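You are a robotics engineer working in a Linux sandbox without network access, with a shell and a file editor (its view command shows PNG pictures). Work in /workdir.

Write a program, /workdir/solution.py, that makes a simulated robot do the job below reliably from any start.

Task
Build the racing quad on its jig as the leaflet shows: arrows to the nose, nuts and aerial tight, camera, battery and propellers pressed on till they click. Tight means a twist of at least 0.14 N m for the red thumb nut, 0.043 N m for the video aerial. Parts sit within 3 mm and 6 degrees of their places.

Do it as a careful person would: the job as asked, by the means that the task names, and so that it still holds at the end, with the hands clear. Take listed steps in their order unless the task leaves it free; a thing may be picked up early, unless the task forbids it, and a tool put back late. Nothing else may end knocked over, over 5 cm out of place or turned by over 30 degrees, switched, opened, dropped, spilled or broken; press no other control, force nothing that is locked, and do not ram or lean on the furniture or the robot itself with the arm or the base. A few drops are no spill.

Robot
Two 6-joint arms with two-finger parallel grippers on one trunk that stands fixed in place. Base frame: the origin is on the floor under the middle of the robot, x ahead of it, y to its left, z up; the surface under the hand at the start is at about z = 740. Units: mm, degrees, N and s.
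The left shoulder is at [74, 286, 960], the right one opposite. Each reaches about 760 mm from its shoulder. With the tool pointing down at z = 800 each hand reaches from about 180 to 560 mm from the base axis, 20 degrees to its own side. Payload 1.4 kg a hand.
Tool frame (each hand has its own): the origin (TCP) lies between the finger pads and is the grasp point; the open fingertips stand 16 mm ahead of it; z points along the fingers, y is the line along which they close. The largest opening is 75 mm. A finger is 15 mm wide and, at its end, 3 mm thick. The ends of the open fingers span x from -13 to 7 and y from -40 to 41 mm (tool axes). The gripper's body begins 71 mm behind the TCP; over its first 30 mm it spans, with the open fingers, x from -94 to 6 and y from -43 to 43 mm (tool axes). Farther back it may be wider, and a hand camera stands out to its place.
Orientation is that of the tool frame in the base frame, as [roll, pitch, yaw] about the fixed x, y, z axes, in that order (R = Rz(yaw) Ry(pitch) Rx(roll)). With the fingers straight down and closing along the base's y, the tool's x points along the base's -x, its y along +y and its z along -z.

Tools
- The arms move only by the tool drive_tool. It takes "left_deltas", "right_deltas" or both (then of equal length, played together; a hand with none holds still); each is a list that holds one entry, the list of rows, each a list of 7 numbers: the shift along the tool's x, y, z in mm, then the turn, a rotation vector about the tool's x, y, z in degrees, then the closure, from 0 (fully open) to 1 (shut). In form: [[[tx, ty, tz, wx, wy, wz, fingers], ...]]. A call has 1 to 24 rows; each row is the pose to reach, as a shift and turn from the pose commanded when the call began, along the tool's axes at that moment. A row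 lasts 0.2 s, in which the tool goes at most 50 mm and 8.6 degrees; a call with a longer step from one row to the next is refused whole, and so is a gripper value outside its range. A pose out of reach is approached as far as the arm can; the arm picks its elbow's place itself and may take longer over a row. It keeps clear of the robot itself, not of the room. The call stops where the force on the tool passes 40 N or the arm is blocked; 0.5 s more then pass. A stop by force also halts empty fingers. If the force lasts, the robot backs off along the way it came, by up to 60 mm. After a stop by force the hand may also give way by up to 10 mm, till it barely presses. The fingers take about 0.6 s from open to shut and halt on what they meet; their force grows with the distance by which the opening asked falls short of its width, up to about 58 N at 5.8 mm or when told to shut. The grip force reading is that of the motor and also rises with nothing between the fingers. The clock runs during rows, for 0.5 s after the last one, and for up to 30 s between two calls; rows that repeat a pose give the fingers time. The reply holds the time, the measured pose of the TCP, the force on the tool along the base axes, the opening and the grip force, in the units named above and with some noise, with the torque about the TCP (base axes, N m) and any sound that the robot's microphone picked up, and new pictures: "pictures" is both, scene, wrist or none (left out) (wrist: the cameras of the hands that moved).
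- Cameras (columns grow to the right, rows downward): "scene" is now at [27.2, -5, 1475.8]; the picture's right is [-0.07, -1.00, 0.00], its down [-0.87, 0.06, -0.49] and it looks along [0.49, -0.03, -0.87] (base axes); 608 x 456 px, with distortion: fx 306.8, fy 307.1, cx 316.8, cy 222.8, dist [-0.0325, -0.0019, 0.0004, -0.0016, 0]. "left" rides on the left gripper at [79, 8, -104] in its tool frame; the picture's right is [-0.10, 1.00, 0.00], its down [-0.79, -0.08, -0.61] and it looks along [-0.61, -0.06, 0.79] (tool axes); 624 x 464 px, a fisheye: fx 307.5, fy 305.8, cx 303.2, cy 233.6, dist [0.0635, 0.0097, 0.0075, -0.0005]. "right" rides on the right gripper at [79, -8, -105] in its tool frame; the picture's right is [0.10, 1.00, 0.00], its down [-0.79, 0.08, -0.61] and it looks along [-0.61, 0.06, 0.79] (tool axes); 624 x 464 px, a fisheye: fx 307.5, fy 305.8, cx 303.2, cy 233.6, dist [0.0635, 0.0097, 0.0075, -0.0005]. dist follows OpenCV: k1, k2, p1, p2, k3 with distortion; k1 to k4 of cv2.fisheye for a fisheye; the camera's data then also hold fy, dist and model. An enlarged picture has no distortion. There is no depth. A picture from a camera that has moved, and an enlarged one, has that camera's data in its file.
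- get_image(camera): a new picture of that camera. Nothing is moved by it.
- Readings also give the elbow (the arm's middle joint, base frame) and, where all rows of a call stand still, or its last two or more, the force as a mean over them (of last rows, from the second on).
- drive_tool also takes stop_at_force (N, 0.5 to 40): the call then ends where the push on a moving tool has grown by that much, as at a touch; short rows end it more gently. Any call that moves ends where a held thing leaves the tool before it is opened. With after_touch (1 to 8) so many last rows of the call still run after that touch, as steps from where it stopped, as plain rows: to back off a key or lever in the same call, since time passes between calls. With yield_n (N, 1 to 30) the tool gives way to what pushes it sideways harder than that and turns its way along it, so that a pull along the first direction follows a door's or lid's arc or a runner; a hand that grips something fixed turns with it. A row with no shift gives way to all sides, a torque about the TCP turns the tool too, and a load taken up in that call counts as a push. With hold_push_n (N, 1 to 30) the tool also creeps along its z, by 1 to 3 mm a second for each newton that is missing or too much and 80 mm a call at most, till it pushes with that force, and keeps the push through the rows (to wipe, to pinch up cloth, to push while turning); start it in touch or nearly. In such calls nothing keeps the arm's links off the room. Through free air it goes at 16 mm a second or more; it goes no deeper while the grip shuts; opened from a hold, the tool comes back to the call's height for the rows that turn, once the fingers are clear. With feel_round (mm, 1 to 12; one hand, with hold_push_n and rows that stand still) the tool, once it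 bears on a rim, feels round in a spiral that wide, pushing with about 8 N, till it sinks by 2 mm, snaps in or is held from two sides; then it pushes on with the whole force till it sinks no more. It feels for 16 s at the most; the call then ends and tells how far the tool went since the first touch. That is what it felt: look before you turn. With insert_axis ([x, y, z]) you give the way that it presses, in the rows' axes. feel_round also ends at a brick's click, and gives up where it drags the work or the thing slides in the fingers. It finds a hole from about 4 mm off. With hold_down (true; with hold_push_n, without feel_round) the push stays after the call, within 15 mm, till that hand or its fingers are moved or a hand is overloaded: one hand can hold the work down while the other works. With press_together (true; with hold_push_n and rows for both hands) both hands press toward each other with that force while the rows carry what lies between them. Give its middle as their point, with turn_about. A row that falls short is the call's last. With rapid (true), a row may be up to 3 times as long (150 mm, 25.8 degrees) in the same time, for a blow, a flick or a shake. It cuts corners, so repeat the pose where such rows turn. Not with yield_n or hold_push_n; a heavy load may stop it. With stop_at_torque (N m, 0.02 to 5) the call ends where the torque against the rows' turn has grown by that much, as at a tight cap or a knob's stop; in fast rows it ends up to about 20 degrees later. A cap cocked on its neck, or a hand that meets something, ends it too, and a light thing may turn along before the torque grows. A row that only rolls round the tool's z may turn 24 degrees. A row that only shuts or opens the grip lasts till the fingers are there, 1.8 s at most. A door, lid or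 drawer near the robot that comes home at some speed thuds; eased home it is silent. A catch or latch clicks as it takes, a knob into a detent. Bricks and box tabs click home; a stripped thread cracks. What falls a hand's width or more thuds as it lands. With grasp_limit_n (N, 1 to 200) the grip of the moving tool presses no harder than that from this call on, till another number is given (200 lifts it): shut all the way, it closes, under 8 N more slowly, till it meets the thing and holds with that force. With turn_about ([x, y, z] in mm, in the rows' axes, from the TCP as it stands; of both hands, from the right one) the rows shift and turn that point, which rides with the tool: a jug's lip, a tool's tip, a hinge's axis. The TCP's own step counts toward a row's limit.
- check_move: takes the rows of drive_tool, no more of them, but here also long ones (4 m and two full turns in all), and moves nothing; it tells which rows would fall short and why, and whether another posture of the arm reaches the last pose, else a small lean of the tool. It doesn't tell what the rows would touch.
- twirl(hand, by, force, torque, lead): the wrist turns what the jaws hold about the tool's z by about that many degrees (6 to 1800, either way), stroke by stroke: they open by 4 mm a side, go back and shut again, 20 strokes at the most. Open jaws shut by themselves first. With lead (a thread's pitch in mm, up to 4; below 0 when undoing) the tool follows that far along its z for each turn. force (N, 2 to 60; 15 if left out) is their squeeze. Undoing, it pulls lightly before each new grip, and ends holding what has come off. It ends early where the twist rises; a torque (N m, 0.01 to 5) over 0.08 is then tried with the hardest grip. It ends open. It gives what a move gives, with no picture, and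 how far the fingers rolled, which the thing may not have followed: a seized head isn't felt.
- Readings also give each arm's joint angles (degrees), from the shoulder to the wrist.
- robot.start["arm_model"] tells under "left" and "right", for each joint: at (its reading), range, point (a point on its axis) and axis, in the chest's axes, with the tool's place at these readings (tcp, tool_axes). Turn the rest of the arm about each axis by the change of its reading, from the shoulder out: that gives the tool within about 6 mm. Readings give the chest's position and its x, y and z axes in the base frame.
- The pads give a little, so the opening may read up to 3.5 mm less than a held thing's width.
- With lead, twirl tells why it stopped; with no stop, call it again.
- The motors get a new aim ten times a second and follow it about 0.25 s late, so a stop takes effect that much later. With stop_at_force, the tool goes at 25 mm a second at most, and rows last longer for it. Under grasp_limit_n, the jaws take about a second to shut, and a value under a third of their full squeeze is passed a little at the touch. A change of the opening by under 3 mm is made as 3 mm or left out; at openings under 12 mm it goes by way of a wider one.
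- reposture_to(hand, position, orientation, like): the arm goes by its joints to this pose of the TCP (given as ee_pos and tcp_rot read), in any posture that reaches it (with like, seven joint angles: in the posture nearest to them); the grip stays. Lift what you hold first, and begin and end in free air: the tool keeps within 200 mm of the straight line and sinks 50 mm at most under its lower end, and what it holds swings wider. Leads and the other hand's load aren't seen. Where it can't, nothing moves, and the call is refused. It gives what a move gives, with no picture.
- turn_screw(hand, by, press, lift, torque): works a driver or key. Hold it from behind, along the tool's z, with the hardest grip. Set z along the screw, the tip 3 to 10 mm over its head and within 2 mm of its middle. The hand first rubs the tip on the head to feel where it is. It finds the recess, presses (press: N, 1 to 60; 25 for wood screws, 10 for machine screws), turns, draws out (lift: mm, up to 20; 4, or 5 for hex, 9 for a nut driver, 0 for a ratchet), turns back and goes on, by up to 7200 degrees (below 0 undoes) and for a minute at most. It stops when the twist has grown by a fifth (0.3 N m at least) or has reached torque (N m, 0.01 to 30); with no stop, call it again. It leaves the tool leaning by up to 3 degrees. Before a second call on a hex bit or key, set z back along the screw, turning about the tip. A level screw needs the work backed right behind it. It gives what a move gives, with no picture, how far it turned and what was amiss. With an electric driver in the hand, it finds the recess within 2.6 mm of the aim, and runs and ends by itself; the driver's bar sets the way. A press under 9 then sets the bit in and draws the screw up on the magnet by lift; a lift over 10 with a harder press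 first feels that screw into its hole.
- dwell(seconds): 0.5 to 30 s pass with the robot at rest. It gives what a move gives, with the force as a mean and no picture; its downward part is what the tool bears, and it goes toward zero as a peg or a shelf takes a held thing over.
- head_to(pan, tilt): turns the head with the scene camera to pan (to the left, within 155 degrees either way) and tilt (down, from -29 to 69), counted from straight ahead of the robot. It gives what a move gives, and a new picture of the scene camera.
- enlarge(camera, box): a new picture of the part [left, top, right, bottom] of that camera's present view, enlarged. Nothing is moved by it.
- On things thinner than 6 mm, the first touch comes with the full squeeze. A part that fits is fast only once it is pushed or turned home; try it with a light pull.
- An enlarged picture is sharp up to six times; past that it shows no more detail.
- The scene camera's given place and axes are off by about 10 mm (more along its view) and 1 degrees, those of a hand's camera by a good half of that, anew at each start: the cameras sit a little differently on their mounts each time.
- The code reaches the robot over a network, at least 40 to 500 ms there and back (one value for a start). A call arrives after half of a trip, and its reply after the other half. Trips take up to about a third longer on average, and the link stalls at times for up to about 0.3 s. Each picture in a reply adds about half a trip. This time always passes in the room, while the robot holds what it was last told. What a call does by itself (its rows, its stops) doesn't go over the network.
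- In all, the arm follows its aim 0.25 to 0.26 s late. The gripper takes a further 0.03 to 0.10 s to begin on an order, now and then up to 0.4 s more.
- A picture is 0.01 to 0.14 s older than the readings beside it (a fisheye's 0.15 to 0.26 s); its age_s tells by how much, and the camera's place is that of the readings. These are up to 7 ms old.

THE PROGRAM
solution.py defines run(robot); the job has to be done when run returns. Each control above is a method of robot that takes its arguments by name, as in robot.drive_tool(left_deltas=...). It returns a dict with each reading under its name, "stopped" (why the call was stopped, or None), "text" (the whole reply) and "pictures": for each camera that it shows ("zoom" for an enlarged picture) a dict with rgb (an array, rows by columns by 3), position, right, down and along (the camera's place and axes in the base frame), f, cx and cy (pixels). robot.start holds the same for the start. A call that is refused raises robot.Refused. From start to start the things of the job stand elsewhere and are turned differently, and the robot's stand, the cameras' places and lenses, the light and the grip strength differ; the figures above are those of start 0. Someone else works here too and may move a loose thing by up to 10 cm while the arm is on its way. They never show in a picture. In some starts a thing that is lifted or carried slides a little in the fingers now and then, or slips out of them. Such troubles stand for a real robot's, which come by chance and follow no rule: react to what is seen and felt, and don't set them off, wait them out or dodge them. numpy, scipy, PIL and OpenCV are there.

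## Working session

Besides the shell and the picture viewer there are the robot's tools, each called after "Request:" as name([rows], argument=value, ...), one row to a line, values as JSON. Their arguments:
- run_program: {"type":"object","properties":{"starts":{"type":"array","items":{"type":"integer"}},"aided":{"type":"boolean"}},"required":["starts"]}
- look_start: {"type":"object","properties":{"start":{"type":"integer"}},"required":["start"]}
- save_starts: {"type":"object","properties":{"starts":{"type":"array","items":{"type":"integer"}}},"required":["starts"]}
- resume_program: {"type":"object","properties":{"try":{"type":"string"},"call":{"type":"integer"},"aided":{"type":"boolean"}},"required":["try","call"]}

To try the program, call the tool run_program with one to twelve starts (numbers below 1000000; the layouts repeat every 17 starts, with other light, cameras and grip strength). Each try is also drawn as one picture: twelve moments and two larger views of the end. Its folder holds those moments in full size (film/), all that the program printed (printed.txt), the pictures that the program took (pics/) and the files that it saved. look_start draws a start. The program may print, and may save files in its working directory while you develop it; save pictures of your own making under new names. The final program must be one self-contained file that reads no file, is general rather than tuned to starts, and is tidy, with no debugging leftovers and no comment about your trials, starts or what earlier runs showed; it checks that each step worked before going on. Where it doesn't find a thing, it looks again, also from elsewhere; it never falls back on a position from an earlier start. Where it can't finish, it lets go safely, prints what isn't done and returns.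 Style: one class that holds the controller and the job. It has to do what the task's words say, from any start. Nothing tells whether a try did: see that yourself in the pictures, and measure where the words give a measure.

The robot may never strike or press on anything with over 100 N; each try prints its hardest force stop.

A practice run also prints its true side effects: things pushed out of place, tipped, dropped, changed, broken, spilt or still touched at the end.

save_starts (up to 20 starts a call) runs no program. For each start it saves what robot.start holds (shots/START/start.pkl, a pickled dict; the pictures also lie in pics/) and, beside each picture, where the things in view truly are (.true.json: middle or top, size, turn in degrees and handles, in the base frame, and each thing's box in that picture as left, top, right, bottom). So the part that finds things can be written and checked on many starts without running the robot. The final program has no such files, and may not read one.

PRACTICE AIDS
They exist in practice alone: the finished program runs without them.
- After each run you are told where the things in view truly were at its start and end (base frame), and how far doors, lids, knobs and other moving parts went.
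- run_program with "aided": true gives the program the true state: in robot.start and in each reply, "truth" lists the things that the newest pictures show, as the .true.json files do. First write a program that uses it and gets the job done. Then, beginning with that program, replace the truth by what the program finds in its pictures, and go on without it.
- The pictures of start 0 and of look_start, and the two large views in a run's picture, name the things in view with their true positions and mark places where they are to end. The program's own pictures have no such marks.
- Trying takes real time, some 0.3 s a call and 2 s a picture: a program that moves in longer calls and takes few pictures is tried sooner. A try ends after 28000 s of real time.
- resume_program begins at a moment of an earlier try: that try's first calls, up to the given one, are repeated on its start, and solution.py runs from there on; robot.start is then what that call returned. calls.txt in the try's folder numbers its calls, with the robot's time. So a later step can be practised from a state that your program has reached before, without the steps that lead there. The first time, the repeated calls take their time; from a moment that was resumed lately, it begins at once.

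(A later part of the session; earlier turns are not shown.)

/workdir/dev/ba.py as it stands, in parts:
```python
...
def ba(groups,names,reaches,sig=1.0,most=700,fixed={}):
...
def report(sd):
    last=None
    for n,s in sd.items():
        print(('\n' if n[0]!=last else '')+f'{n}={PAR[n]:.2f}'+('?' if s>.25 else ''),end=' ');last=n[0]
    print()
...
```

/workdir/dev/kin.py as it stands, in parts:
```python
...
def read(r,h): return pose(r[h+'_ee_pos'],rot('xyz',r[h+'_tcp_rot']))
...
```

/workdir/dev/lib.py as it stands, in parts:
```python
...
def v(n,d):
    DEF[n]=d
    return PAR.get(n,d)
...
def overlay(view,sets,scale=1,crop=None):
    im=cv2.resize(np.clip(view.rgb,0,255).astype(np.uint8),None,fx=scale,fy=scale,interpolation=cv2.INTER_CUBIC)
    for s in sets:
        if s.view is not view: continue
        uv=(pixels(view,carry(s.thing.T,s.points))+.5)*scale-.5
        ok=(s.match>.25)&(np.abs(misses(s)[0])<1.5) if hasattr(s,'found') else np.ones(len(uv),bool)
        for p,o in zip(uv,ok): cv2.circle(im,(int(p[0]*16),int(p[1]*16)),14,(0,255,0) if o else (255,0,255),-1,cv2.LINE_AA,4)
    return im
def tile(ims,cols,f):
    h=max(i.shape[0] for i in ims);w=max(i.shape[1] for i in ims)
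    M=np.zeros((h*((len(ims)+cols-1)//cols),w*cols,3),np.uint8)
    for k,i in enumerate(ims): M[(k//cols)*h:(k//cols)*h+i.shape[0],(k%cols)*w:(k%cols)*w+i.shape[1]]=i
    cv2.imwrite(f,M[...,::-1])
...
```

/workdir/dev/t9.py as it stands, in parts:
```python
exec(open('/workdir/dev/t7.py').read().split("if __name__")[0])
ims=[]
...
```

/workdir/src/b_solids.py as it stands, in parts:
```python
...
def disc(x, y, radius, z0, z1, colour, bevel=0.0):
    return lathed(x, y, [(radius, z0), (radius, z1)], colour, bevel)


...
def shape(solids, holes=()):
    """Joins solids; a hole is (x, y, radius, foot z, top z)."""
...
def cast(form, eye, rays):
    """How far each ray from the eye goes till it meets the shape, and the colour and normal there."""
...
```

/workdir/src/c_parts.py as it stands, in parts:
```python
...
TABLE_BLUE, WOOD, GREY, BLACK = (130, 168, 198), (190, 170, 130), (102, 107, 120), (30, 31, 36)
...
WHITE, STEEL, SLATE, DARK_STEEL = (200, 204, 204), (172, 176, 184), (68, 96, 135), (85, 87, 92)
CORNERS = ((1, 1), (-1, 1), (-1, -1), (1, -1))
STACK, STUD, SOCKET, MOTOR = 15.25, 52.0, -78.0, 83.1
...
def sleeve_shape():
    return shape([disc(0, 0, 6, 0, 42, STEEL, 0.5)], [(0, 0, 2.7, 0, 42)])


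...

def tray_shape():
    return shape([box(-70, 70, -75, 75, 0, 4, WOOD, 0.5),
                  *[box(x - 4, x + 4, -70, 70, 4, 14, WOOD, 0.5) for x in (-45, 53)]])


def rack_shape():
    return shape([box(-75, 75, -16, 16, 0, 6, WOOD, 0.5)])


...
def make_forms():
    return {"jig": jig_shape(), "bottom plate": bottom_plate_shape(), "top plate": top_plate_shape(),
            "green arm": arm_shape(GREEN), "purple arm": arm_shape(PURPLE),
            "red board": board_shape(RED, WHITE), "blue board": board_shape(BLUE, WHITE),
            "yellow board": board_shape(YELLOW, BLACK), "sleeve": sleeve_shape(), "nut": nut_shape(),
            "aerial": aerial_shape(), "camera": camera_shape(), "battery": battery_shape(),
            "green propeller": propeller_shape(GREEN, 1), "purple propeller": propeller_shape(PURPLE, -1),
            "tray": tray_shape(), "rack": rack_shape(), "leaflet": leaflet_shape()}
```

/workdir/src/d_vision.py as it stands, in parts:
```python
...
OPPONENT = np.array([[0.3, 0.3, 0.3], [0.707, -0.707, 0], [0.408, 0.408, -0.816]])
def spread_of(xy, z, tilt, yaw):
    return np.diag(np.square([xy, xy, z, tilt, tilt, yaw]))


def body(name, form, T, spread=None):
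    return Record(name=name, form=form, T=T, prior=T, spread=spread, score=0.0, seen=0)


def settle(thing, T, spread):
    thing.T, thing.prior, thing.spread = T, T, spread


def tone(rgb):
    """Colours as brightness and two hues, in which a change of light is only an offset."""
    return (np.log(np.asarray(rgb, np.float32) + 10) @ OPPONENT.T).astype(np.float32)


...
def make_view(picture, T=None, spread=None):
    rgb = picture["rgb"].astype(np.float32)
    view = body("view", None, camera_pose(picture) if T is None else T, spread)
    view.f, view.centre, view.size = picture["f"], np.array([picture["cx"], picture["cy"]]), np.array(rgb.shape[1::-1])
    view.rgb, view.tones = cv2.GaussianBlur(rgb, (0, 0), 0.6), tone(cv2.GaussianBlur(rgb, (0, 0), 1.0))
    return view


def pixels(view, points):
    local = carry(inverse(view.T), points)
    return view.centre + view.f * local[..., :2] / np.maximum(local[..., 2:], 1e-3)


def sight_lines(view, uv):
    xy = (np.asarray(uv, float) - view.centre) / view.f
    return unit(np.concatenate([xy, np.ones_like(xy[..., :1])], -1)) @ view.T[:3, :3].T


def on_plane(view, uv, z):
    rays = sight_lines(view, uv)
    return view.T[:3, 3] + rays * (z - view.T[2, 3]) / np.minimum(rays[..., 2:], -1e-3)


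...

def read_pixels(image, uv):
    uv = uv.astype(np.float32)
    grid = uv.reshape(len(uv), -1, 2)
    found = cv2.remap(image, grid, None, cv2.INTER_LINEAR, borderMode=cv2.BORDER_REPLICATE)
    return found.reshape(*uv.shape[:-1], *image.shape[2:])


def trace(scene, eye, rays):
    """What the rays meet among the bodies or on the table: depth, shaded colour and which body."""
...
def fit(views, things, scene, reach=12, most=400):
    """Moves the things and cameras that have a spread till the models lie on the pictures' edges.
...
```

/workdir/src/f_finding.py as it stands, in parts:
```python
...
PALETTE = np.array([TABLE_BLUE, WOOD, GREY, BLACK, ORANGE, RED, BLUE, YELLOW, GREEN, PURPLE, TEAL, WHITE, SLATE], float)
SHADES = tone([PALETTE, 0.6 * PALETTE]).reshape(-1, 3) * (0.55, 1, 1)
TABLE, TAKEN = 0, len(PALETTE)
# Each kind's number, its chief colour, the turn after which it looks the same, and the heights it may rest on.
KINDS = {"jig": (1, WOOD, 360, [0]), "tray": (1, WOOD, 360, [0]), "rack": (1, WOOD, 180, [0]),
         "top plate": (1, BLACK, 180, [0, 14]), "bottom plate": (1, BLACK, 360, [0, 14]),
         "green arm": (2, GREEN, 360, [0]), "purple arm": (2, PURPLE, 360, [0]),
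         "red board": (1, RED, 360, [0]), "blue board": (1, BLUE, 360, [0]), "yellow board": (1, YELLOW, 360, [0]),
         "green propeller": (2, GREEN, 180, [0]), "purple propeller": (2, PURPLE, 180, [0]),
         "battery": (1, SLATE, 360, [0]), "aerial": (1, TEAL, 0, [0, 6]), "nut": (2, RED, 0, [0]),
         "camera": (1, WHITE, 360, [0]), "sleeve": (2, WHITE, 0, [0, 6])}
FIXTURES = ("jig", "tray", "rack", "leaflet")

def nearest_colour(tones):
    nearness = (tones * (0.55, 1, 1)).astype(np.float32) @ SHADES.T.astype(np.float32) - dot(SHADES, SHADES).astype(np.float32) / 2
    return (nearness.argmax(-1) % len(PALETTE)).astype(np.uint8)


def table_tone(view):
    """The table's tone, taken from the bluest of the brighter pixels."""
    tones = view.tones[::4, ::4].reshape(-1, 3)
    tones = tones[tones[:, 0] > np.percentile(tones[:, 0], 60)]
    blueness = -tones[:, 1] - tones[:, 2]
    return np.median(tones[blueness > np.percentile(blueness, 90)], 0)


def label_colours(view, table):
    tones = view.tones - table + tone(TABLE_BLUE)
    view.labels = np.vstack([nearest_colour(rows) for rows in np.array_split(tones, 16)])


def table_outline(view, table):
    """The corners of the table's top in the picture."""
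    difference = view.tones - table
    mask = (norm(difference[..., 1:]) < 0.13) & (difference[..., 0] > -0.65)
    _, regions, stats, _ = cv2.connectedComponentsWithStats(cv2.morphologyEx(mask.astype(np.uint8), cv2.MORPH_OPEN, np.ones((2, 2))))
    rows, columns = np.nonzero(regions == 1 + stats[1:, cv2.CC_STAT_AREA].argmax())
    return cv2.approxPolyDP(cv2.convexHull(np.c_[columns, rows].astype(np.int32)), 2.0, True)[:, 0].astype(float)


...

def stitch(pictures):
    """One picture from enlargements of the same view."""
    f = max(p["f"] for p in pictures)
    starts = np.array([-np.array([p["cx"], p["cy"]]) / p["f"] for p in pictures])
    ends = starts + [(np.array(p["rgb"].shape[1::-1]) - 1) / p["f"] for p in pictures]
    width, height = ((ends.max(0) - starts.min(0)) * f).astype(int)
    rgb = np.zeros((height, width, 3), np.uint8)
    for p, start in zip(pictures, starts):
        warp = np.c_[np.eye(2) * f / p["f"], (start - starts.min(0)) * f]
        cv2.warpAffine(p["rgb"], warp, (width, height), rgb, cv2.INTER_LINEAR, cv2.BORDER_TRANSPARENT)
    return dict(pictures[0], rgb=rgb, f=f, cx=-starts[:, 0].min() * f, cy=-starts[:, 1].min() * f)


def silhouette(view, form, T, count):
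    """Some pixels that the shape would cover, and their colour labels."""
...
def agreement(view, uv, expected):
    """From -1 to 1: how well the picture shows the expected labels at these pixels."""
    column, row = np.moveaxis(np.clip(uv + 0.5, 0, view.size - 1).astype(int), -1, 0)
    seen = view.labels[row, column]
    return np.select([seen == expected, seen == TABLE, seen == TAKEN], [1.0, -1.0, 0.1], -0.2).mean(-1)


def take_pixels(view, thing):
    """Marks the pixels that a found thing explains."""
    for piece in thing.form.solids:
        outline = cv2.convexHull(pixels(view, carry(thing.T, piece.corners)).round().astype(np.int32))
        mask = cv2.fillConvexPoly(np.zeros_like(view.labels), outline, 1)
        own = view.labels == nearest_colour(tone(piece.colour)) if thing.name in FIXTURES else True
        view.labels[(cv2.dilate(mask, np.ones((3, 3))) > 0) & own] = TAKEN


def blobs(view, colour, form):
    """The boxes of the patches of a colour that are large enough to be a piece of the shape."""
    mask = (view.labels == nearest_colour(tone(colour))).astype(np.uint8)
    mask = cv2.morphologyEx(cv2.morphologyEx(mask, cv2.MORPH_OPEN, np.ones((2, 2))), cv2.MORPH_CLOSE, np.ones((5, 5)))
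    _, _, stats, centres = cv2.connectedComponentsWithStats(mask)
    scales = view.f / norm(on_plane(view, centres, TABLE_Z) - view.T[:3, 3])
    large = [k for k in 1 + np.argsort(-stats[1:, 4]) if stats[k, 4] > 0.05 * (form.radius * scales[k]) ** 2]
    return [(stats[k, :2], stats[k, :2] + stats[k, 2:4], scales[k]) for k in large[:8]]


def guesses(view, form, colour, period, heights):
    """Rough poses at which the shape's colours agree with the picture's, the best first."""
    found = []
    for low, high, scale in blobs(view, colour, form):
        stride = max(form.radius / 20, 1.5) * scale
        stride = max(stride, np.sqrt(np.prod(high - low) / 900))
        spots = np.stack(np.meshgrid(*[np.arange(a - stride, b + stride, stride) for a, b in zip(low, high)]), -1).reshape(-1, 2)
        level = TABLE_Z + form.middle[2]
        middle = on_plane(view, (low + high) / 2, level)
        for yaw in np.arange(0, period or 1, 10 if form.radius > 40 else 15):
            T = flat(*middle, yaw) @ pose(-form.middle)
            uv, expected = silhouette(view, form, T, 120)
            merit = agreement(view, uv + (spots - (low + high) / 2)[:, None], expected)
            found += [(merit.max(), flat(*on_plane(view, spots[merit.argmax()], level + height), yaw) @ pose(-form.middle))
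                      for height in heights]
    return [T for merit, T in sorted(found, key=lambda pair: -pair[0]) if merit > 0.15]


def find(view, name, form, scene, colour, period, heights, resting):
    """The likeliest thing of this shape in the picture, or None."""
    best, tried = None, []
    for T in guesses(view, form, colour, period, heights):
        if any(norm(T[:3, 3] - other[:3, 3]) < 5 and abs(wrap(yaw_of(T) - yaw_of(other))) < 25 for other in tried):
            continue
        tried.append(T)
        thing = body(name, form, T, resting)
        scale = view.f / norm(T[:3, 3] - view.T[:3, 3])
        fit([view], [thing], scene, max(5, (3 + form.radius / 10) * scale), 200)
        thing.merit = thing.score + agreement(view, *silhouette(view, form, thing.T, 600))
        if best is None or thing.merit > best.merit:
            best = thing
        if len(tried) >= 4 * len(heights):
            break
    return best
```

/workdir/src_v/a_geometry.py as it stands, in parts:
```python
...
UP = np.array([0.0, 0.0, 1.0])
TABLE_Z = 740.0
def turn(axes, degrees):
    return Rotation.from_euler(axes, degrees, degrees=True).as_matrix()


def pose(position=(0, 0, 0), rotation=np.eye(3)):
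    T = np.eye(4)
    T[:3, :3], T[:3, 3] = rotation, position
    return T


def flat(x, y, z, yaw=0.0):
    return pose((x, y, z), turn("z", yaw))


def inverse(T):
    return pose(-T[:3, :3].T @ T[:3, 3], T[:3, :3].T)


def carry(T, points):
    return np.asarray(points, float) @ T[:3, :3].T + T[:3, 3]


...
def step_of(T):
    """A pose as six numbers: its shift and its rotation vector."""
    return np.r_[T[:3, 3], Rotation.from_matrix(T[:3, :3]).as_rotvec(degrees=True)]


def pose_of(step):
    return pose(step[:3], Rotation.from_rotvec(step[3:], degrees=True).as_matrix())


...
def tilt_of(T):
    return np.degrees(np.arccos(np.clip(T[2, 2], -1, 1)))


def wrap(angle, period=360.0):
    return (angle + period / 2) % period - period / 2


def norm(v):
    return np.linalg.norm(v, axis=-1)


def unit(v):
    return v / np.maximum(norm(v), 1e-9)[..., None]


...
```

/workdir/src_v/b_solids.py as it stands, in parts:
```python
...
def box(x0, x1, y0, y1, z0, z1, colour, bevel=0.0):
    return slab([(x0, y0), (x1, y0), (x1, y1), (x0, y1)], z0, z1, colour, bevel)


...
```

View /workdir/v/a.png

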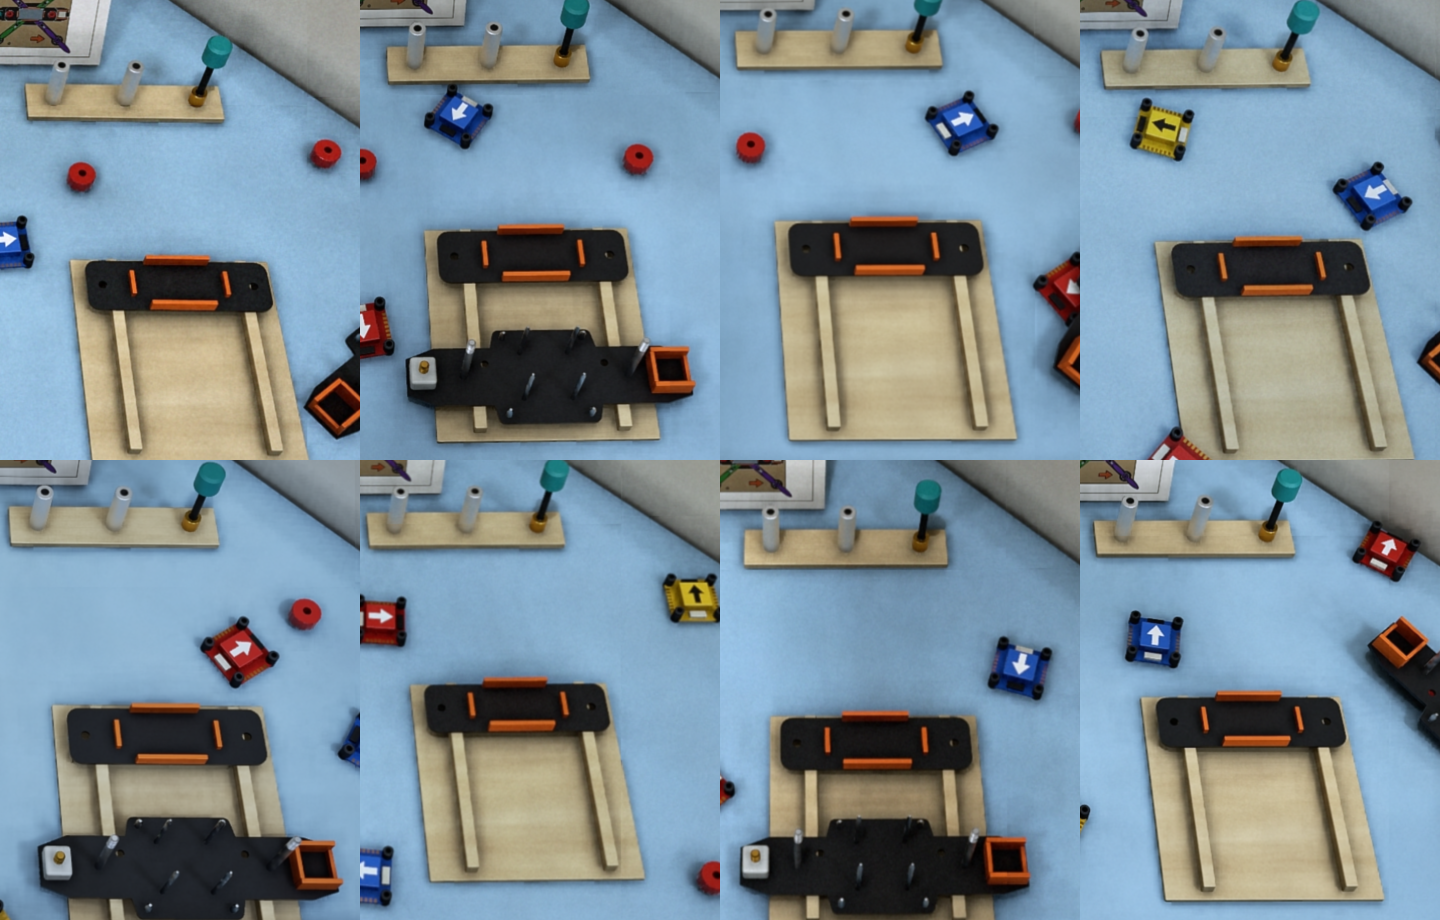

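```bash
cd /workdir; python - <<'E'
s=open('/workdir/src/c_parts.py').read()
a=s.index('def tray_shape');b=s.index('def rack_shape')
s=s[:a]+'''def tray_shape():
    x, w, y, z = v('r.x', 45), v('r.w', 4), v('r.y', 70), v('r.z', 4)
    return shape([box(-v('r.l', 70), v('r.l', 70), -v('r.b', 75), v('r.b', 75), 0, z, WOOD, 0.5),
                  *[box(x * i - w, x * i + w, -y, y, z, 14, WOOD, 0.5) for i in (-1, 1)]])


'''+s[b:]
s=s.replace("disc(0, 0, 6, 0, 42, STEEL, 0.5)","disc(0, 0, 6, 0, 42, SILVER, 0.5)").replace("CORNERS = (","SILVER = (225, 228, 235)\nCORNERS = (")
open('/workdir/src/c_parts.py','w').write(s)
s=open('/workdir/src/f_finding.py').read()
a=s.index('def table_outline');b=s.index('def stitch')
s=s[:a]+'''def largest_outline(mask):
    """The corners of the hull of the mask's largest patch."""
    _, patches, stats, _ = cv2.connectedComponentsWithStats(cv2.morphologyEx(mask.astype(np.uint8), cv2.MORPH_OPEN, np.ones((2, 2))))
    rows, columns = np.nonzero(patches == 1 + stats[1:, cv2.CC_STAT_AREA].argmax())
    return cv2.approxPolyDP(cv2.convexHull(np.c_[columns, rows].astype(np.int32)), 2.0, True)[:, 0].astype(float)


def table_outline(view, table):
    difference = view.tones - table
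    return largest_outline((norm(difference[..., 1:]) < 0.13) & (difference[..., 0] > -0.65))


def long_edges(outline):
    """The long edges of an outline on the table, each as its middle and its outward normal."""
    for a, b in zip(outline, np.roll(outline, -1, 0)):
        normal = unit(np.cross(b - a, UP))
        if norm(b - a) > 300:
            yield (a + b) / 2, normal * np.sign(normal @ (a - outline.mean(0)))


def inside(view, points):
    """A mask of the hull of some points in the picture."""
    return cv2.fillConvexPoly(np.zeros_like(view.labels), cv2.convexHull(pixels(view, points).round().astype(np.int32)), 1)


'''+s[b:]
a=s.index('def take_pixels');b=s.index('def blobs')
s=s[:a]+'''def take_pixels(view, thing):
    """Marks the pixels that a found thing explains."""
    for piece in thing.form.solids:
        own = view.labels == nearest_colour(tone(piece.colour)) if thing.name in BOARDS else True
        view.labels[(cv2.dilate(inside(view, carry(thing.T, piece.corners)), np.ones((3, 3))) > 0) & own] = TAKEN


'''.replace('BOARDS','WOODEN')+s[b:]
s=s.replace('FIXTURES = ("jig", "tray", "rack", "leaflet")','WOODEN = ("jig", "tray", "rack")')
s=s.replace('SHADES = tone([PALETTE, 0.6 * PALETTE])','SHADES = tone([PALETTE, np.vstack([0.72 * PALETTE[0], 0.6 * PALETTE[1:]])])')
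s=s.replace('"tray": (1, WOOD, 360','"tray": (1, WOOD, 180').replace('(1, SLATE, 360','(1, WHITE, 360')
a=s.index('def guesses')
s=s[:a]+'''def guesses(view, form, colour, period, heights):
    """Rough poses at which the shape's colours agree with the picture's, the best first."""
    found = []
    for low, high, scale in blobs(view, colour, form):
        margin = 0.3 * form.radius * scale
        stride = max(1.5 * scale, np.sqrt(np.prod(high - low + 2 * margin) / 900))
        spots = np.stack(np.meshgrid(*[np.arange(a - margin, b + margin, stride) for a, b in zip(low, high)]), -1).reshape(-1, 2)
        level = TABLE_Z + form.middle[2]
        middle = on_plane(view, (low + high) / 2, level)
        for yaw in np.arange(0, period or 1, 10 if form.radius > 40 else 15):
            uv, expected = silhouette(view, form, flat(*middle, yaw) @ pose(-form.middle), 120)
            merit = agreement(view, uv + (spots - (low + high) / 2)[:, None], expected)
            found.append((merit.max(), spots[merit.argmax()], yaw))
    distinct = []
    for merit, spot, yaw in sorted(found, key=lambda guess: -guess[0]):
        if merit > 0.1 and all(norm(spot - other) > 10 or abs(wrap(yaw - turned)) > 25 for other, turned in distinct):
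            distinct.append((spot, yaw))
    return [flat(*on_plane(view, spot, level + height), yaw) @ pose(-form.middle) for spot, yaw in distinct[:4] for height in heights]


def heights_under(thing, scene):
    """How high above the table the other things are, under the points of a thing's foot."""
    foot = carry(thing.T, thing.form.edges[thing.form.edges[:, 2] < 1.2, :3])
    eye = foot.mean(0) + 20000 * UP
    rays = unit(foot - eye)
    return eye[2] + rays[:, 2] * trace([other for other in scene if other is not thing], eye, rays)[0] - TABLE_Z


def rate(view, thing):
    return thing.score + agreement(view, *silhouette(view, thing.form, thing.T, 600))


def find(view, name, form, scene):
    """The likeliest thing of this kind in the picture, or None."""
    found = []
    for T in guesses(view, form, *KINDS[name][1:]):
        height, thing = T[2, 3] - TABLE_Z, body(name, form, T, LYING)
        under = heights_under(thing, [other for other in scene if other.name in WOODEN])
        if abs(under.max() - height) < 3 or (height < 1 and np.median(under) < 1):
            fit([view], [thing], scene, reach_for(view, thing, 3 + form.radius / 10), 200)
            found.append((rate(view, thing), thing))
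    merit, thing = max(found, key=lambda pair: pair[0], default=(0, None))
    if thing and name not in WOODEN:
        merit, thing = try_leaning(view, thing, scene, merit)
    if thing: thing.merit = merit
    return thing if merit > 0.75 and thing.score > 0.3 else None


def try_leaning(view, thing, scene, merit):
    """A thing whose edges do not fit lying flat may lean on something."""
    best = merit, thing
    for lean in [(0, 0), (8, 0), (-8, 0), (0, 6), (0, -6)][:5 * (thing.score < 0.6)]:
        T = thing.T @ pose((0, 0, thing.form.radius / 20), turn("xy", lean))
        other = body(thing.name, thing.form, T, LEANING)
        fit([view], [other], scene, reach_for(view, thing, 3 + thing.form.radius / 10), 200)
        if rate(view, other) > max(best[0], merit + 0.12):
            best = rate(view, other), other
    return best


def take_stock(view, forms, scene, kinds):
    """Adds to the scene what the picture shows of these kinds and the scene lacks."""
    for name in kinds:
        while sum(thing.name == name for thing in scene) < KINDS[name][0]:
            thing = find(view, name, forms[name], scene)
            if thing is None:
                break
            settle(thing, thing.T @ pose_of(step_of(inverse(thing.T) @ thing.prior) * (0, 0, 1, 1, 1, 0)), thing.spread)
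            scene.append(thing)
            take_pixels(view, thing)
'''
s=s.replace('WOODEN = (','LYING, LEANING = spread_of(20, 0.2, 0.2, 20), spread_of(20, 4, 6, 20)\nWOODEN = (')
open('/workdir/src/f_finding.py','w').write(s)
s=open('/workdir/src/d_vision.py').read()
s=s.replace('''def read_pixels''','''def reach_for(view, thing, length):
    """So many mm at the thing, as a reach in pixels."""
    return int(np.clip(length * view.f / norm(thing.T[:3, 3] - view.T[:3, 3]), 5, 40))


def read_pixels''')
open('/workdir/src/d_vision.py','w').write(s)
E
cat > dev/t11.py <<'E'
exec(open('/workdir/dev/ba.py').read())
F=make_forms()
def survey(s,verbose=True):
    L=pickle.load(open(f'/workdir/runs/009_start{s}/log.pkl','rb'))
    t0=time.time()
    W=make_view(L[3]['pictures']['zoom']);tt=table_tone(W);O=table_outline(W,tt)
    V=make_view(stitch([r['pictures']['zoom'] for r in L[4:-2]]),spread=spread_of(7,12,1,1));label_colours(V,tt);sp=V.spread;V.spread=None
    top=on_plane(W,O,740)
    white=largest_outline((V.labels==nearest_colour(tone(WHITE)))&(cv2.erode(inside(V,top),np.ones((15,15)))>0))
    V.labels[inside(V,np.vstack([top,top+25*UP]))==0]=TAKEN
    scene=[]
    take_stock(V,F,scene,WOODEN)
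    V.spread=sp;fit([V],scene,scene,8);V.spread=None;W.T=V.T
    top=on_plane(W,O,740)
    for m,n in long_edges(on_plane(V,white,740)):
        if n[0]<-.7:
            scene.append(body('leaflet',F['leaflet'],flat(*m,np.degrees(np.arctan2(-n[1],-n[0])))));take_pixels(V,scene[-1])
    take_stock(V,F,scene,KINDS)
    V.spread=sp;things=[b for b in scene if b.name!='leaflet'];sets=fit([V],things,scene,5);W.T=V.T
    walls=[(m,n) for m,n in long_edges(on_plane(W,O,740)) if n[0]>.3]
    if verbose:
        J=scene[0].T[:3,3]
        truth=json.load(open(f'/workdir/shots/{s}/pics/000_scene.true.json'))['things']
        print(s,'t %.1f'%(time.time()-t0),'cam',step_of(inverse(V.prior)@V.T),[((m-J)@n*1.414).round() for m,n in walls],[(b.T[:3,3]-J).round() for b in scene if b.name=='leaflet'],
          'missing',[n for n in KINDS if sum(b.name==n for b in scene)<KINDS[n][0]])
        print('    ',[(b.name,round(b.score,2),round(b.merit,2)) for b in things if b.score<.6 or b.merit<1.05],[(b.name,round(tilt_of(b.T),1)) for b in things if tilt_of(b.T)>1.5])
    return V,scene,walls,sets
if __name__=='__main__':
  ims=[];out={}
  for s in map(int,sys.argv[1:]):
    V,scene,walls,sets=survey(s);ims+=[overlay(V,sets)];out[s]=([(b.name,b.T) for b in scene],walls)
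  if len(ims)<4:tile(ims,1,'/workdir/v/a.png')
  else: pickle.dump(out,open('/workdir/dev/scenes.pkl','wb'))
E
cat > dev/t13.py <<'E'
exec(open('/workdir/dev/t11.py').read().split("if __name__")[0])
G=[]
for s in (0,1,5,7,10,13):
    V,scene,walls,sets=survey(s,False);G.append(([V],[b for b in scene if b.name in('jig','tray','top plate','rack')]))
sets,sd=ba(G,['r.x','r.w','r.y','r.z','r.l','r.b'],[3,2,2,2],sig=3);report(sd)
E
python dev/t13.py
```

```text
reach 3 n 10887 med 0.176 in 0.943
reach 2 n 10839 med 0.158 in 0.964
reach 2 n 10826 med 0.157 in 0.967
reach 2 n 10816 med 0.16 in 0.967

r.x=46.60 r.w=3.41 r.y=69.93 r.z=4.16 r.l=70.11 r.b=74.99 
```

```bash
cd /workdir; python - <<'E'
s=open('/workdir/src/c_parts.py').read()
a=s.index('def tray_shape');b=s.index('def rack_shape')
s=s[:a]+'''def tray_shape():
    return shape([box(-70, 70, -75, 75, 0, 4, WOOD, 0.5), *[box(x - 3.4, x + 3.4, -70, 70, 4, 14, WOOD, 0.5) for x in (-46.6, 46.6)]])


'''+s[b:]
open('/workdir/src/c_parts.py','w').write(s)
E
python dev/t11.py 0 1 2 3 4 5 6 7 9 10 11 12 13 14 15 2>&1 | sed 's/np.float64//g; s/array//g'
```

```text
0 t 7.4 cam [ -3.7    0.15 -14.56   0.46   0.35  -0.5 ] [(494.0), (355.0), (500.0)] [([136.,  17.,   0.])] missing ['camera', 'sleeve']
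     [('green arm', (0.57), (1.09)), ('green arm', (0.56), (1.02)), ('purple arm', (0.54), (1.09)), ('blue board', (0.69), (1.0))] []
1 t 6.9 cam [-2.35  0.54  3.69  0.06  0.3  -0.35] [(493.0), (359.0), (506.0)] [([136.,  18.,   0.])] missing ['blue board', 'battery', 'camera', 'sleeve']
     [('bottom plate', (0.2), (1.37))] []
2 t 7.2 cam [-1.73 -2.12  0.22 -0.39  0.23 -0.33] [(493.0), (351.0), (498.0)] [([135.,  22.,   0.])] missing ['battery', 'sleeve']
     [('tray', (0.64), (0.8)), ('green arm', (0.55), (1.05)), ('green arm', (0.56), (1.02)), ('camera', (0.37), (1.02))] []
3 t 7.8 cam [ 2.13 -0.8   2.29 -0.32 -0.31  0.32] [(490.0), (290.0), (500.0)] [([127.,  23.,   0.])] missing ['tray', 'battery', 'sleeve']
     [('green arm', (0.57), (1.12)), ('green arm', (0.44), (0.99)), ('camera', (0.49), (1.03))] []
4 t 7.6 cam [-0.24 -0.2  -1.06 -0.08  0.25 -0.35] [(499.0), (349.0), (505.0)] [([135.,  20.,   0.])] missing ['tray', 'battery', 'camera', 'sleeve']
     [('bottom plate', (0.59), (1.55)), ('green arm', (0.54), (1.05)), ('green arm', (0.43), (0.84)), ('purple arm', (0.54), (1.06)), ('purple arm', (0.52), (0.95))] []
5 t 7.9 cam [-0.38 -4.01 -6.31 -0.55 -0.14  0.07] [(499.0), (350.0), (504.0)] [([135.,  18.,   0.])] missing ['battery', 'camera', 'sleeve']
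     [('green arm', (0.41), (0.92)), ('green arm', (0.49), (0.88)), ('purple arm', (0.56), (1.09))] [('bottom plate', (13.9))]
6 t 7.7 cam [ 0.43 -1.14  4.79 -0.46 -0.28  0.34] [(496.0), (346.0), (494.0)] [([134.,  18.,   0.])] missing ['battery', 'camera', 'sleeve']
     [('tray', (0.76), (1.04)), ('green arm', (0.45), (1.03)), ('sleeve', (0.43), (1.19))] [('bottom plate', (7.3))]
7 t 7.2 cam [-1.53 -0.61 -9.56  0.18  0.02 -0.09] [(494.0), (356.0), (507.0)] [([134.,  22.,   0.])] missing ['battery', 'camera', 'sleeve']
     [('jig', (0.94), (1.03)), ('tray', (0.58), (0.89)), ('green arm', (0.49), (1.02)), ('green arm', (0.51), (0.99)), ('purple arm', (0.48), (1.02)), ('green propeller', (0.5), (1.26))] []
9 t 8.5 cam [ 0.76 -0.04 -9.66  0.27  0.01 -0.06] [(497.0), (354.0), (499.0)] [([133.,  18.,   0.])] missing ['tray', 'battery', 'camera', 'sleeve']
     [('green arm', (0.47), (1.02)), ('green arm', (0.44), (0.88)), ('purple arm', (0.55), (1.04)), ('purple arm', (0.41), (0.85)), ('yellow board', (0.58), (1.18))] []
10 t 7.2 cam [-2.44 -2.59  7.1  -0.75  0.51 -0.68] [(497.0), (355.0), (504.0)] [([137.,  21.,   0.])] missing ['battery', 'camera', 'sleeve']
     [('green arm', (0.54), (1.04)), ('green arm', (0.46), (0.93)), ('green propeller', (0.57), (1.53)), ('sleeve', (0.33), (1.01))] [('bottom plate', (3.1))]
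11 t 7.3 cam [-2.31  0.78 -2.78  0.19  0.35 -0.48] [(492.0), (345.0), (503.0)] [([134.,  21.,   0.])] missing ['battery', 'camera', 'sleeve']
     [('tray', (0.49), (0.78)), ('green arm', (0.53), (1.06)), ('sleeve', (0.36), (1.18))] []
12 t 7.7 cam [-1.95  5.12 10.23  0.64  0.26 -0.15] [(492.0), (353.0), (494.0)] [([134.,  20.,   0.])] missing ['battery', 'camera', 'sleeve']
     [('tray', (0.62), (0.77)), ('green arm', (0.54), (1.06)), ('green arm', (0.48), (1.05)), ('purple arm', (0.56), (1.05)), ('purple arm', (0.48), (1.04))] []
13 t 7.4 cam [-1.33  0.63  3.33  0.05  0.14 -0.22] [(498.0), (355.0), (502.0)] [([137.,  19.,   0.])] missing ['battery', 'nut', 'camera', 'sleeve']
     [('bottom plate', (0.57), (1.39)), ('green arm', (0.56), (1.09)), ('green arm', (0.42), (0.99)), ('green propeller', (0.53), (1.45))] [('bottom plate', (6.7))]
14 t 7.8 cam [ 2.02 -1.52 16.34 -0.79 -0.18  0.13] [(492.0), (350.0), (503.0)] [([135.,  18.,   0.])] missing ['battery', 'sleeve']
     [('tray', (0.56), (1.11)), ('bottom plate', (0.2), (1.37)), ('green arm', (0.57), (1.13)), ('green arm', (0.54), (1.06)), ('camera', (0.46), (0.98)), ('sleeve', (0.48), (0.98))] [('bottom plate', (5.3))]
15 t 7.4 cam [ 0.68 -5.24 -0.47 -1.07 -0.18  0.22] [(496.0), (356.0), (500.0)] [([135.,  17.,   0.])] missing ['battery', 'camera', 'sleeve']
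     [('tray', (0.65), (0.79)), ('green arm', (0.56), (1.03)), ('green arm', (0.56), (1.03)), ('purple arm', (0.55), (1.05)), ('sleeve', (0.38), (1.09))] []
```

```bash
cd /workdir; sed -i 's/V.labels\[inside(V,np.vstack(\[top,top+25\*UP\]))==0\]=TAKEN/V.labels[(cv2.erode(inside(V,top),np.ones((9,9)))==0)\&np.isin(V.labels,nearest_colour(tone([WHITE,GREY,BLACK,WOOD])))]=TAKEN/' dev/t11.py
sed -i "s/ims+=\[overlay(V,sets)\]/ims+=[overlay(V,sets),np.vstack([PALETTE,[255,0,255]]).astype('u1')[V.labels]]/; s/len(ims)<4/len(ims)<5/" dev/t11.py; python dev/t11.py 1 2>&1 | sed 's/np.float64//g; s/array//g'
```

```text
1 t 6.4 cam [-2.39  0.57  3.66  0.06  0.3  -0.35] [(493.0), (359.0), (506.0)] [([136.,  18.,   0.])] missing ['blue board', 'battery', 'sleeve']
     [('bottom plate', (0.2), (1.37)), ('camera', (0.31), (0.97)), ('sleeve', (0.49), (1.16))] [('camera', (8.2))]
```

View /workdir/v/a.png

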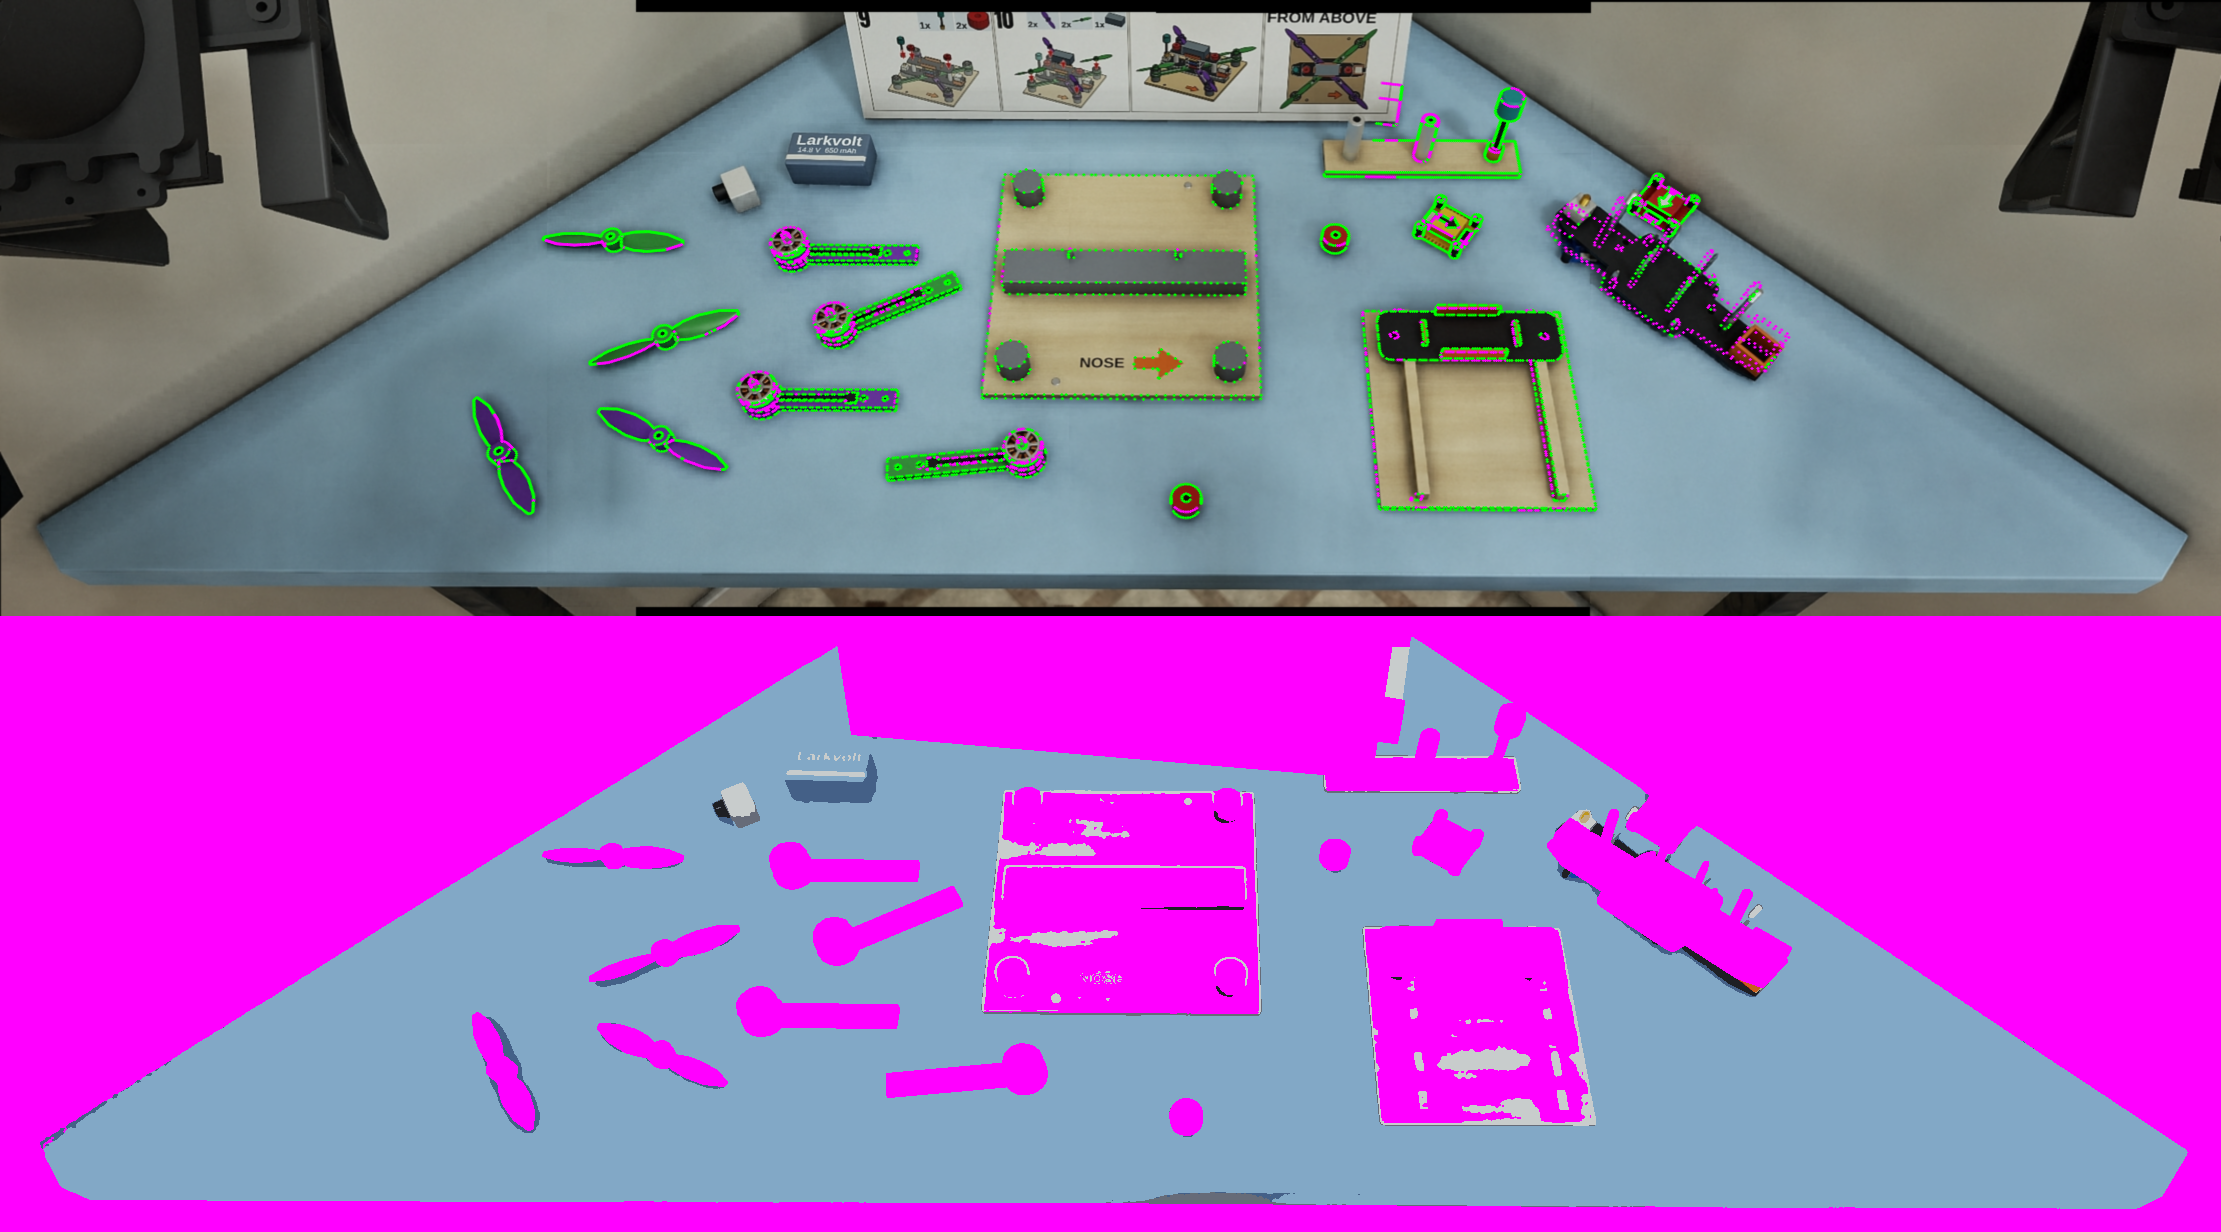

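```bash
cd /workdir; python - <<'E'
s=open('/workdir/src/f_finding.py').read()
s=s.replace('SHADES = tone([PALETTE, np.vstack([0.72 * PALETTE[0], 0.6 * PALETTE[1:]])])','SHADES = tone([PALETTE, np.vstack([0.9 * PALETTE[0], 0.6 * PALETTE[1:]])])')
s=s.replace('''def largest_outline(mask):
    """The corners of the hull of the mask's largest patch."""
    _, patches, stats, _ = cv2.connectedComponentsWithStats(cv2.morphologyEx(mask.astype(np.uint8), cv2.MORPH_OPEN, np.ones((2, 2))))
''','''def smoothed(mask, fill, trim):
    """A mask with its narrow gaps filled and then its narrow bits trimmed off."""
    filled = cv2.morphologyEx(mask.astype(np.uint8), cv2.MORPH_CLOSE, np.ones((fill, fill)))
    return cv2.morphologyEx(filled, cv2.MORPH_OPEN, np.ones((trim, trim)))


def largest_outline(mask):
    """The corners of the hull of the mask's largest patch."""
    _, patches, stats, _ = cv2.connectedComponentsWithStats(mask)
''')
s=s.replace("largest_outline((norm(difference[..., 1:]) < 0.13) & (difference[..., 0] > -0.65))","largest_outline(smoothed((norm(difference[..., 1:]) < 0.13) & (difference[..., 0] > -0.65), 1, 3))")
s=s.replace('''    mask = (view.labels == nearest_colour(tone(colour))).astype(np.uint8)
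    mask = cv2.morphologyEx(cv2.morphologyEx(mask, cv2.MORPH_OPEN, np.ones((2, 2))), cv2.MORPH_CLOSE, np.ones((5, 5)))
    _, _, stats, centres = cv2.connectedComponentsWithStats(mask)
''','''    _, _, stats, centres = cv2.connectedComponentsWithStats(smoothed(view.labels == nearest_colour(tone(colour)), 1, 3))
''')
open('/workdir/src/f_finding.py','w').write(s)
s=open('/workdir/dev/t11.py').read()
s=s.replace("largest_outline((V.labels==nearest_colour(tone(WHITE)))&(cv2.erode(inside(V,top),np.ones((15,15)))>0))","largest_outline(smoothed((V.labels==nearest_colour(tone(WHITE)))&(cv2.erode(inside(V,top),np.ones((15,15)))>0),25,41))")
s=s.replace("np.degrees(np.arctan2(-n[1],-n[0])))));","np.degrees(np.arctan2(-n[1],-n[0]))),LYING));fit([V],scene[-1:],scene,24);")
s=s.replace("return V,scene","V.tt=tt;return V,scene")
open('/workdir/dev/t11.py','w').write(s)
E
cat > dev/t13.py <<'E'
exec(open('/workdir/dev/t11.py').read().split("if __name__")[0])
D={}
for s in (0,1,2,4,5,7,9,10,11,13,14):
    V,scene,walls,sets=survey(s,False)
    uv=np.stack(np.meshgrid(np.arange(0,V.size[0],3),np.arange(0,V.size[1],3)),-1).reshape(-1,2)
    rays=sight_lines(V,uv);eye=V.T[:3,3];d,c,o=trace(scene,eye,rays)
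    tn=V.tones[uv[:,1],uv[:,0]]-V.tt+tone(TABLE_BLUE)
    for k,b in enumerate(scene):
        m=np.nonzero(o==k)[0]
        if b.score<.4: continue
        dd,cc,nn=cast(b.form,carry(inverse(b.T),eye),rays[m]@b.T[:3,:3])
        for col in np.unique(cc,axis=0):
            for up in (0,1):
                mm=m[(cc==col).all(1)&((nn[:,2]>.8)==up)]
                if len(mm)>12: D.setdefault((b.name.split()[-1],tuple(col.astype(int).tolist()),up),[]).append(np.median(tn[mm],0))
for k,x in sorted(D.items(),key=lambda t:t[0][1]):
    if len(x)>2: print(k,len(x),(np.exp(np.linalg.solve(OPPONENT,np.mean(x,0)))-10).round(),np.std(x,0))
E
python dev/t13.py
```

```text
('board', (20, 65, 160), 0) 10 [15. 38. 97.] [0.13 0.04 0.08]
('board', (20, 65, 160), 1) 10 [ 35.  75. 153.] [0.08 0.06 0.06]
('aerial', (20, 125, 135), 0) 11 [ 23.  97. 104.] [0.06 0.03 0.01]
('aerial', (20, 125, 135), 1) 11 [ 27. 123. 128.] [0.07 0.02 0.01]
('plate', (30, 31, 36), 0) 21 [39. 41. 39.] [0.24 0.09 0.18]
('plate', (30, 31, 36), 1) 22 [27. 28. 30.] [0.1  0.02 0.03]
('arm', (30, 31, 36), 1) 43 [18. 22. 28.] [0.13 0.33 0.32]
('aerial', (30, 31, 36), 0) 11 [14. 18. 21.] [0.11 0.02 0.03]
('board', (30, 31, 36), 0) 28 [16. 19. 23.] [0.11 0.06 0.1 ]
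('arm', (30, 31, 36), 0) 7 [39. 34. 62.] [0.15 0.42 0.36]
('board', (30, 31, 36), 1) 25 [31. 34. 35.] [0.12 0.08 0.22]
('arm', (45, 125, 45), 0) 21 [30. 78. 52.] [0.15 0.08 0.06]
('arm', (45, 125, 45), 1) 21 [ 50. 130.  63.] [0.08 0.02 0.03]
('propeller', (45, 125, 45), 0) 22 [29. 86. 42.] [0.12 0.04 0.06]
('propeller', (45, 125, 45), 1) 22 [ 46. 125.  56.] [0.08 0.03 0.04]
('battery', (68, 96, 135), 0) 8 [42. 61. 85.] [0.05 0.01 0.02]
('battery', (68, 96, 135), 1) 8 [100. 120. 143.] [0.05 0.01 0.02]
('plate', (85, 87, 92), 0) 11 [38. 43. 49.] [0.18 0.03 0.04]
('arm', (88, 35, 150), 0) 22 [49. 37. 99.] [0.11 0.09 0.12]
('arm', (88, 35, 150), 1) 22 [ 88.  50. 153.] [0.09 0.03 0.02]
('propeller', (88, 35, 150), 0) 22 [ 53.  31. 101.] [0.15 0.05 0.04]
('propeller', (88, 35, 150), 1) 22 [ 83.  44. 142.] [0.08 0.03 0.03]
('jig', (102, 107, 120), 0) 11 [60. 61. 61.] [0.05 0.01 0.02]
('jig', (102, 107, 120), 1) 11 [104. 114. 127.] [0.03 0.01 0.02]
('plate', (135, 137, 138), 0) 11 [73. 78. 80.] [0.13 0.01 0.02]
('plate', (135, 137, 138), 1) 11 [148. 154. 157.] [0.07 0.01 0.02]
('board', (165, 28, 30), 0) 11 [76. 14. 14.] [0.2  0.07 0.06]
('board', (165, 28, 30), 1) 11 [127.  32.  29.] [0.16 0.09 0.07]
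('nut', (165, 28, 30), 1) 22 [146.  32.  29.] [0.05 0.17 0.13]
('nut', (165, 28, 30), 0) 20 [83. 29. 35.] [0.07 0.11 0.11]
('arm', (172, 176, 184), 1) 43 [108. 104. 103.] [0.11 0.02 0.02]
('arm', (172, 176, 184), 0) 33 [ 97. 113. 130.] [0.14 0.05 0.05]
('plate', (172, 176, 184), 0) 8 [136. 141. 148.] [0.07 0.01 0.02]
('aerial', (175, 125, 25), 0) 7 [115.  81.  26.] [0.07 0.01 0.1 ]
('board', (190, 150, 30), 0) 11 [106.  85.  19.] [0.12 0.02 0.16]
('board', (190, 150, 30), 1) 11 [143. 122.  32.] [0.07 0.02 0.08]
('jig', (190, 170, 130), 0) 11 [88. 91. 84.] [0.11 0.03 0.07]
('jig', (190, 170, 130), 1) 11 [188. 178. 145.] [0.04 0.02 0.03]
('tray', (190, 170, 130), 0) 9 [105.  96.  75.] [0.11 0.01 0.03]
('tray', (190, 170, 130), 1) 9 [177. 166. 135.] [0.08 0.02 0.03]
('rack', (190, 170, 130), 0) 11 [94. 95. 86.] [0.08 0.02 0.04]
('rack', (190, 170, 130), 1) 11 [169. 157. 125.] [0.05 0.02 0.03]
('jig', (200, 95, 30), 1) 11 [197.  98.  38.] [0.04 0.02 0.06]
('plate', (200, 95, 30), 0) 22 [94. 38. 14.] [0.14 0.04 0.08]
('plate', (200, 95, 30), 1) 22 [182.  96.  46.] [0.06 0.04 0.05]
('battery', (200, 204, 204), 1) 8 [192. 202. 211.] [0.07 0.01 0.03]
('board', (200, 204, 204), 1) 19 [175. 180. 187.] [0.28 0.02 0.05]
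```

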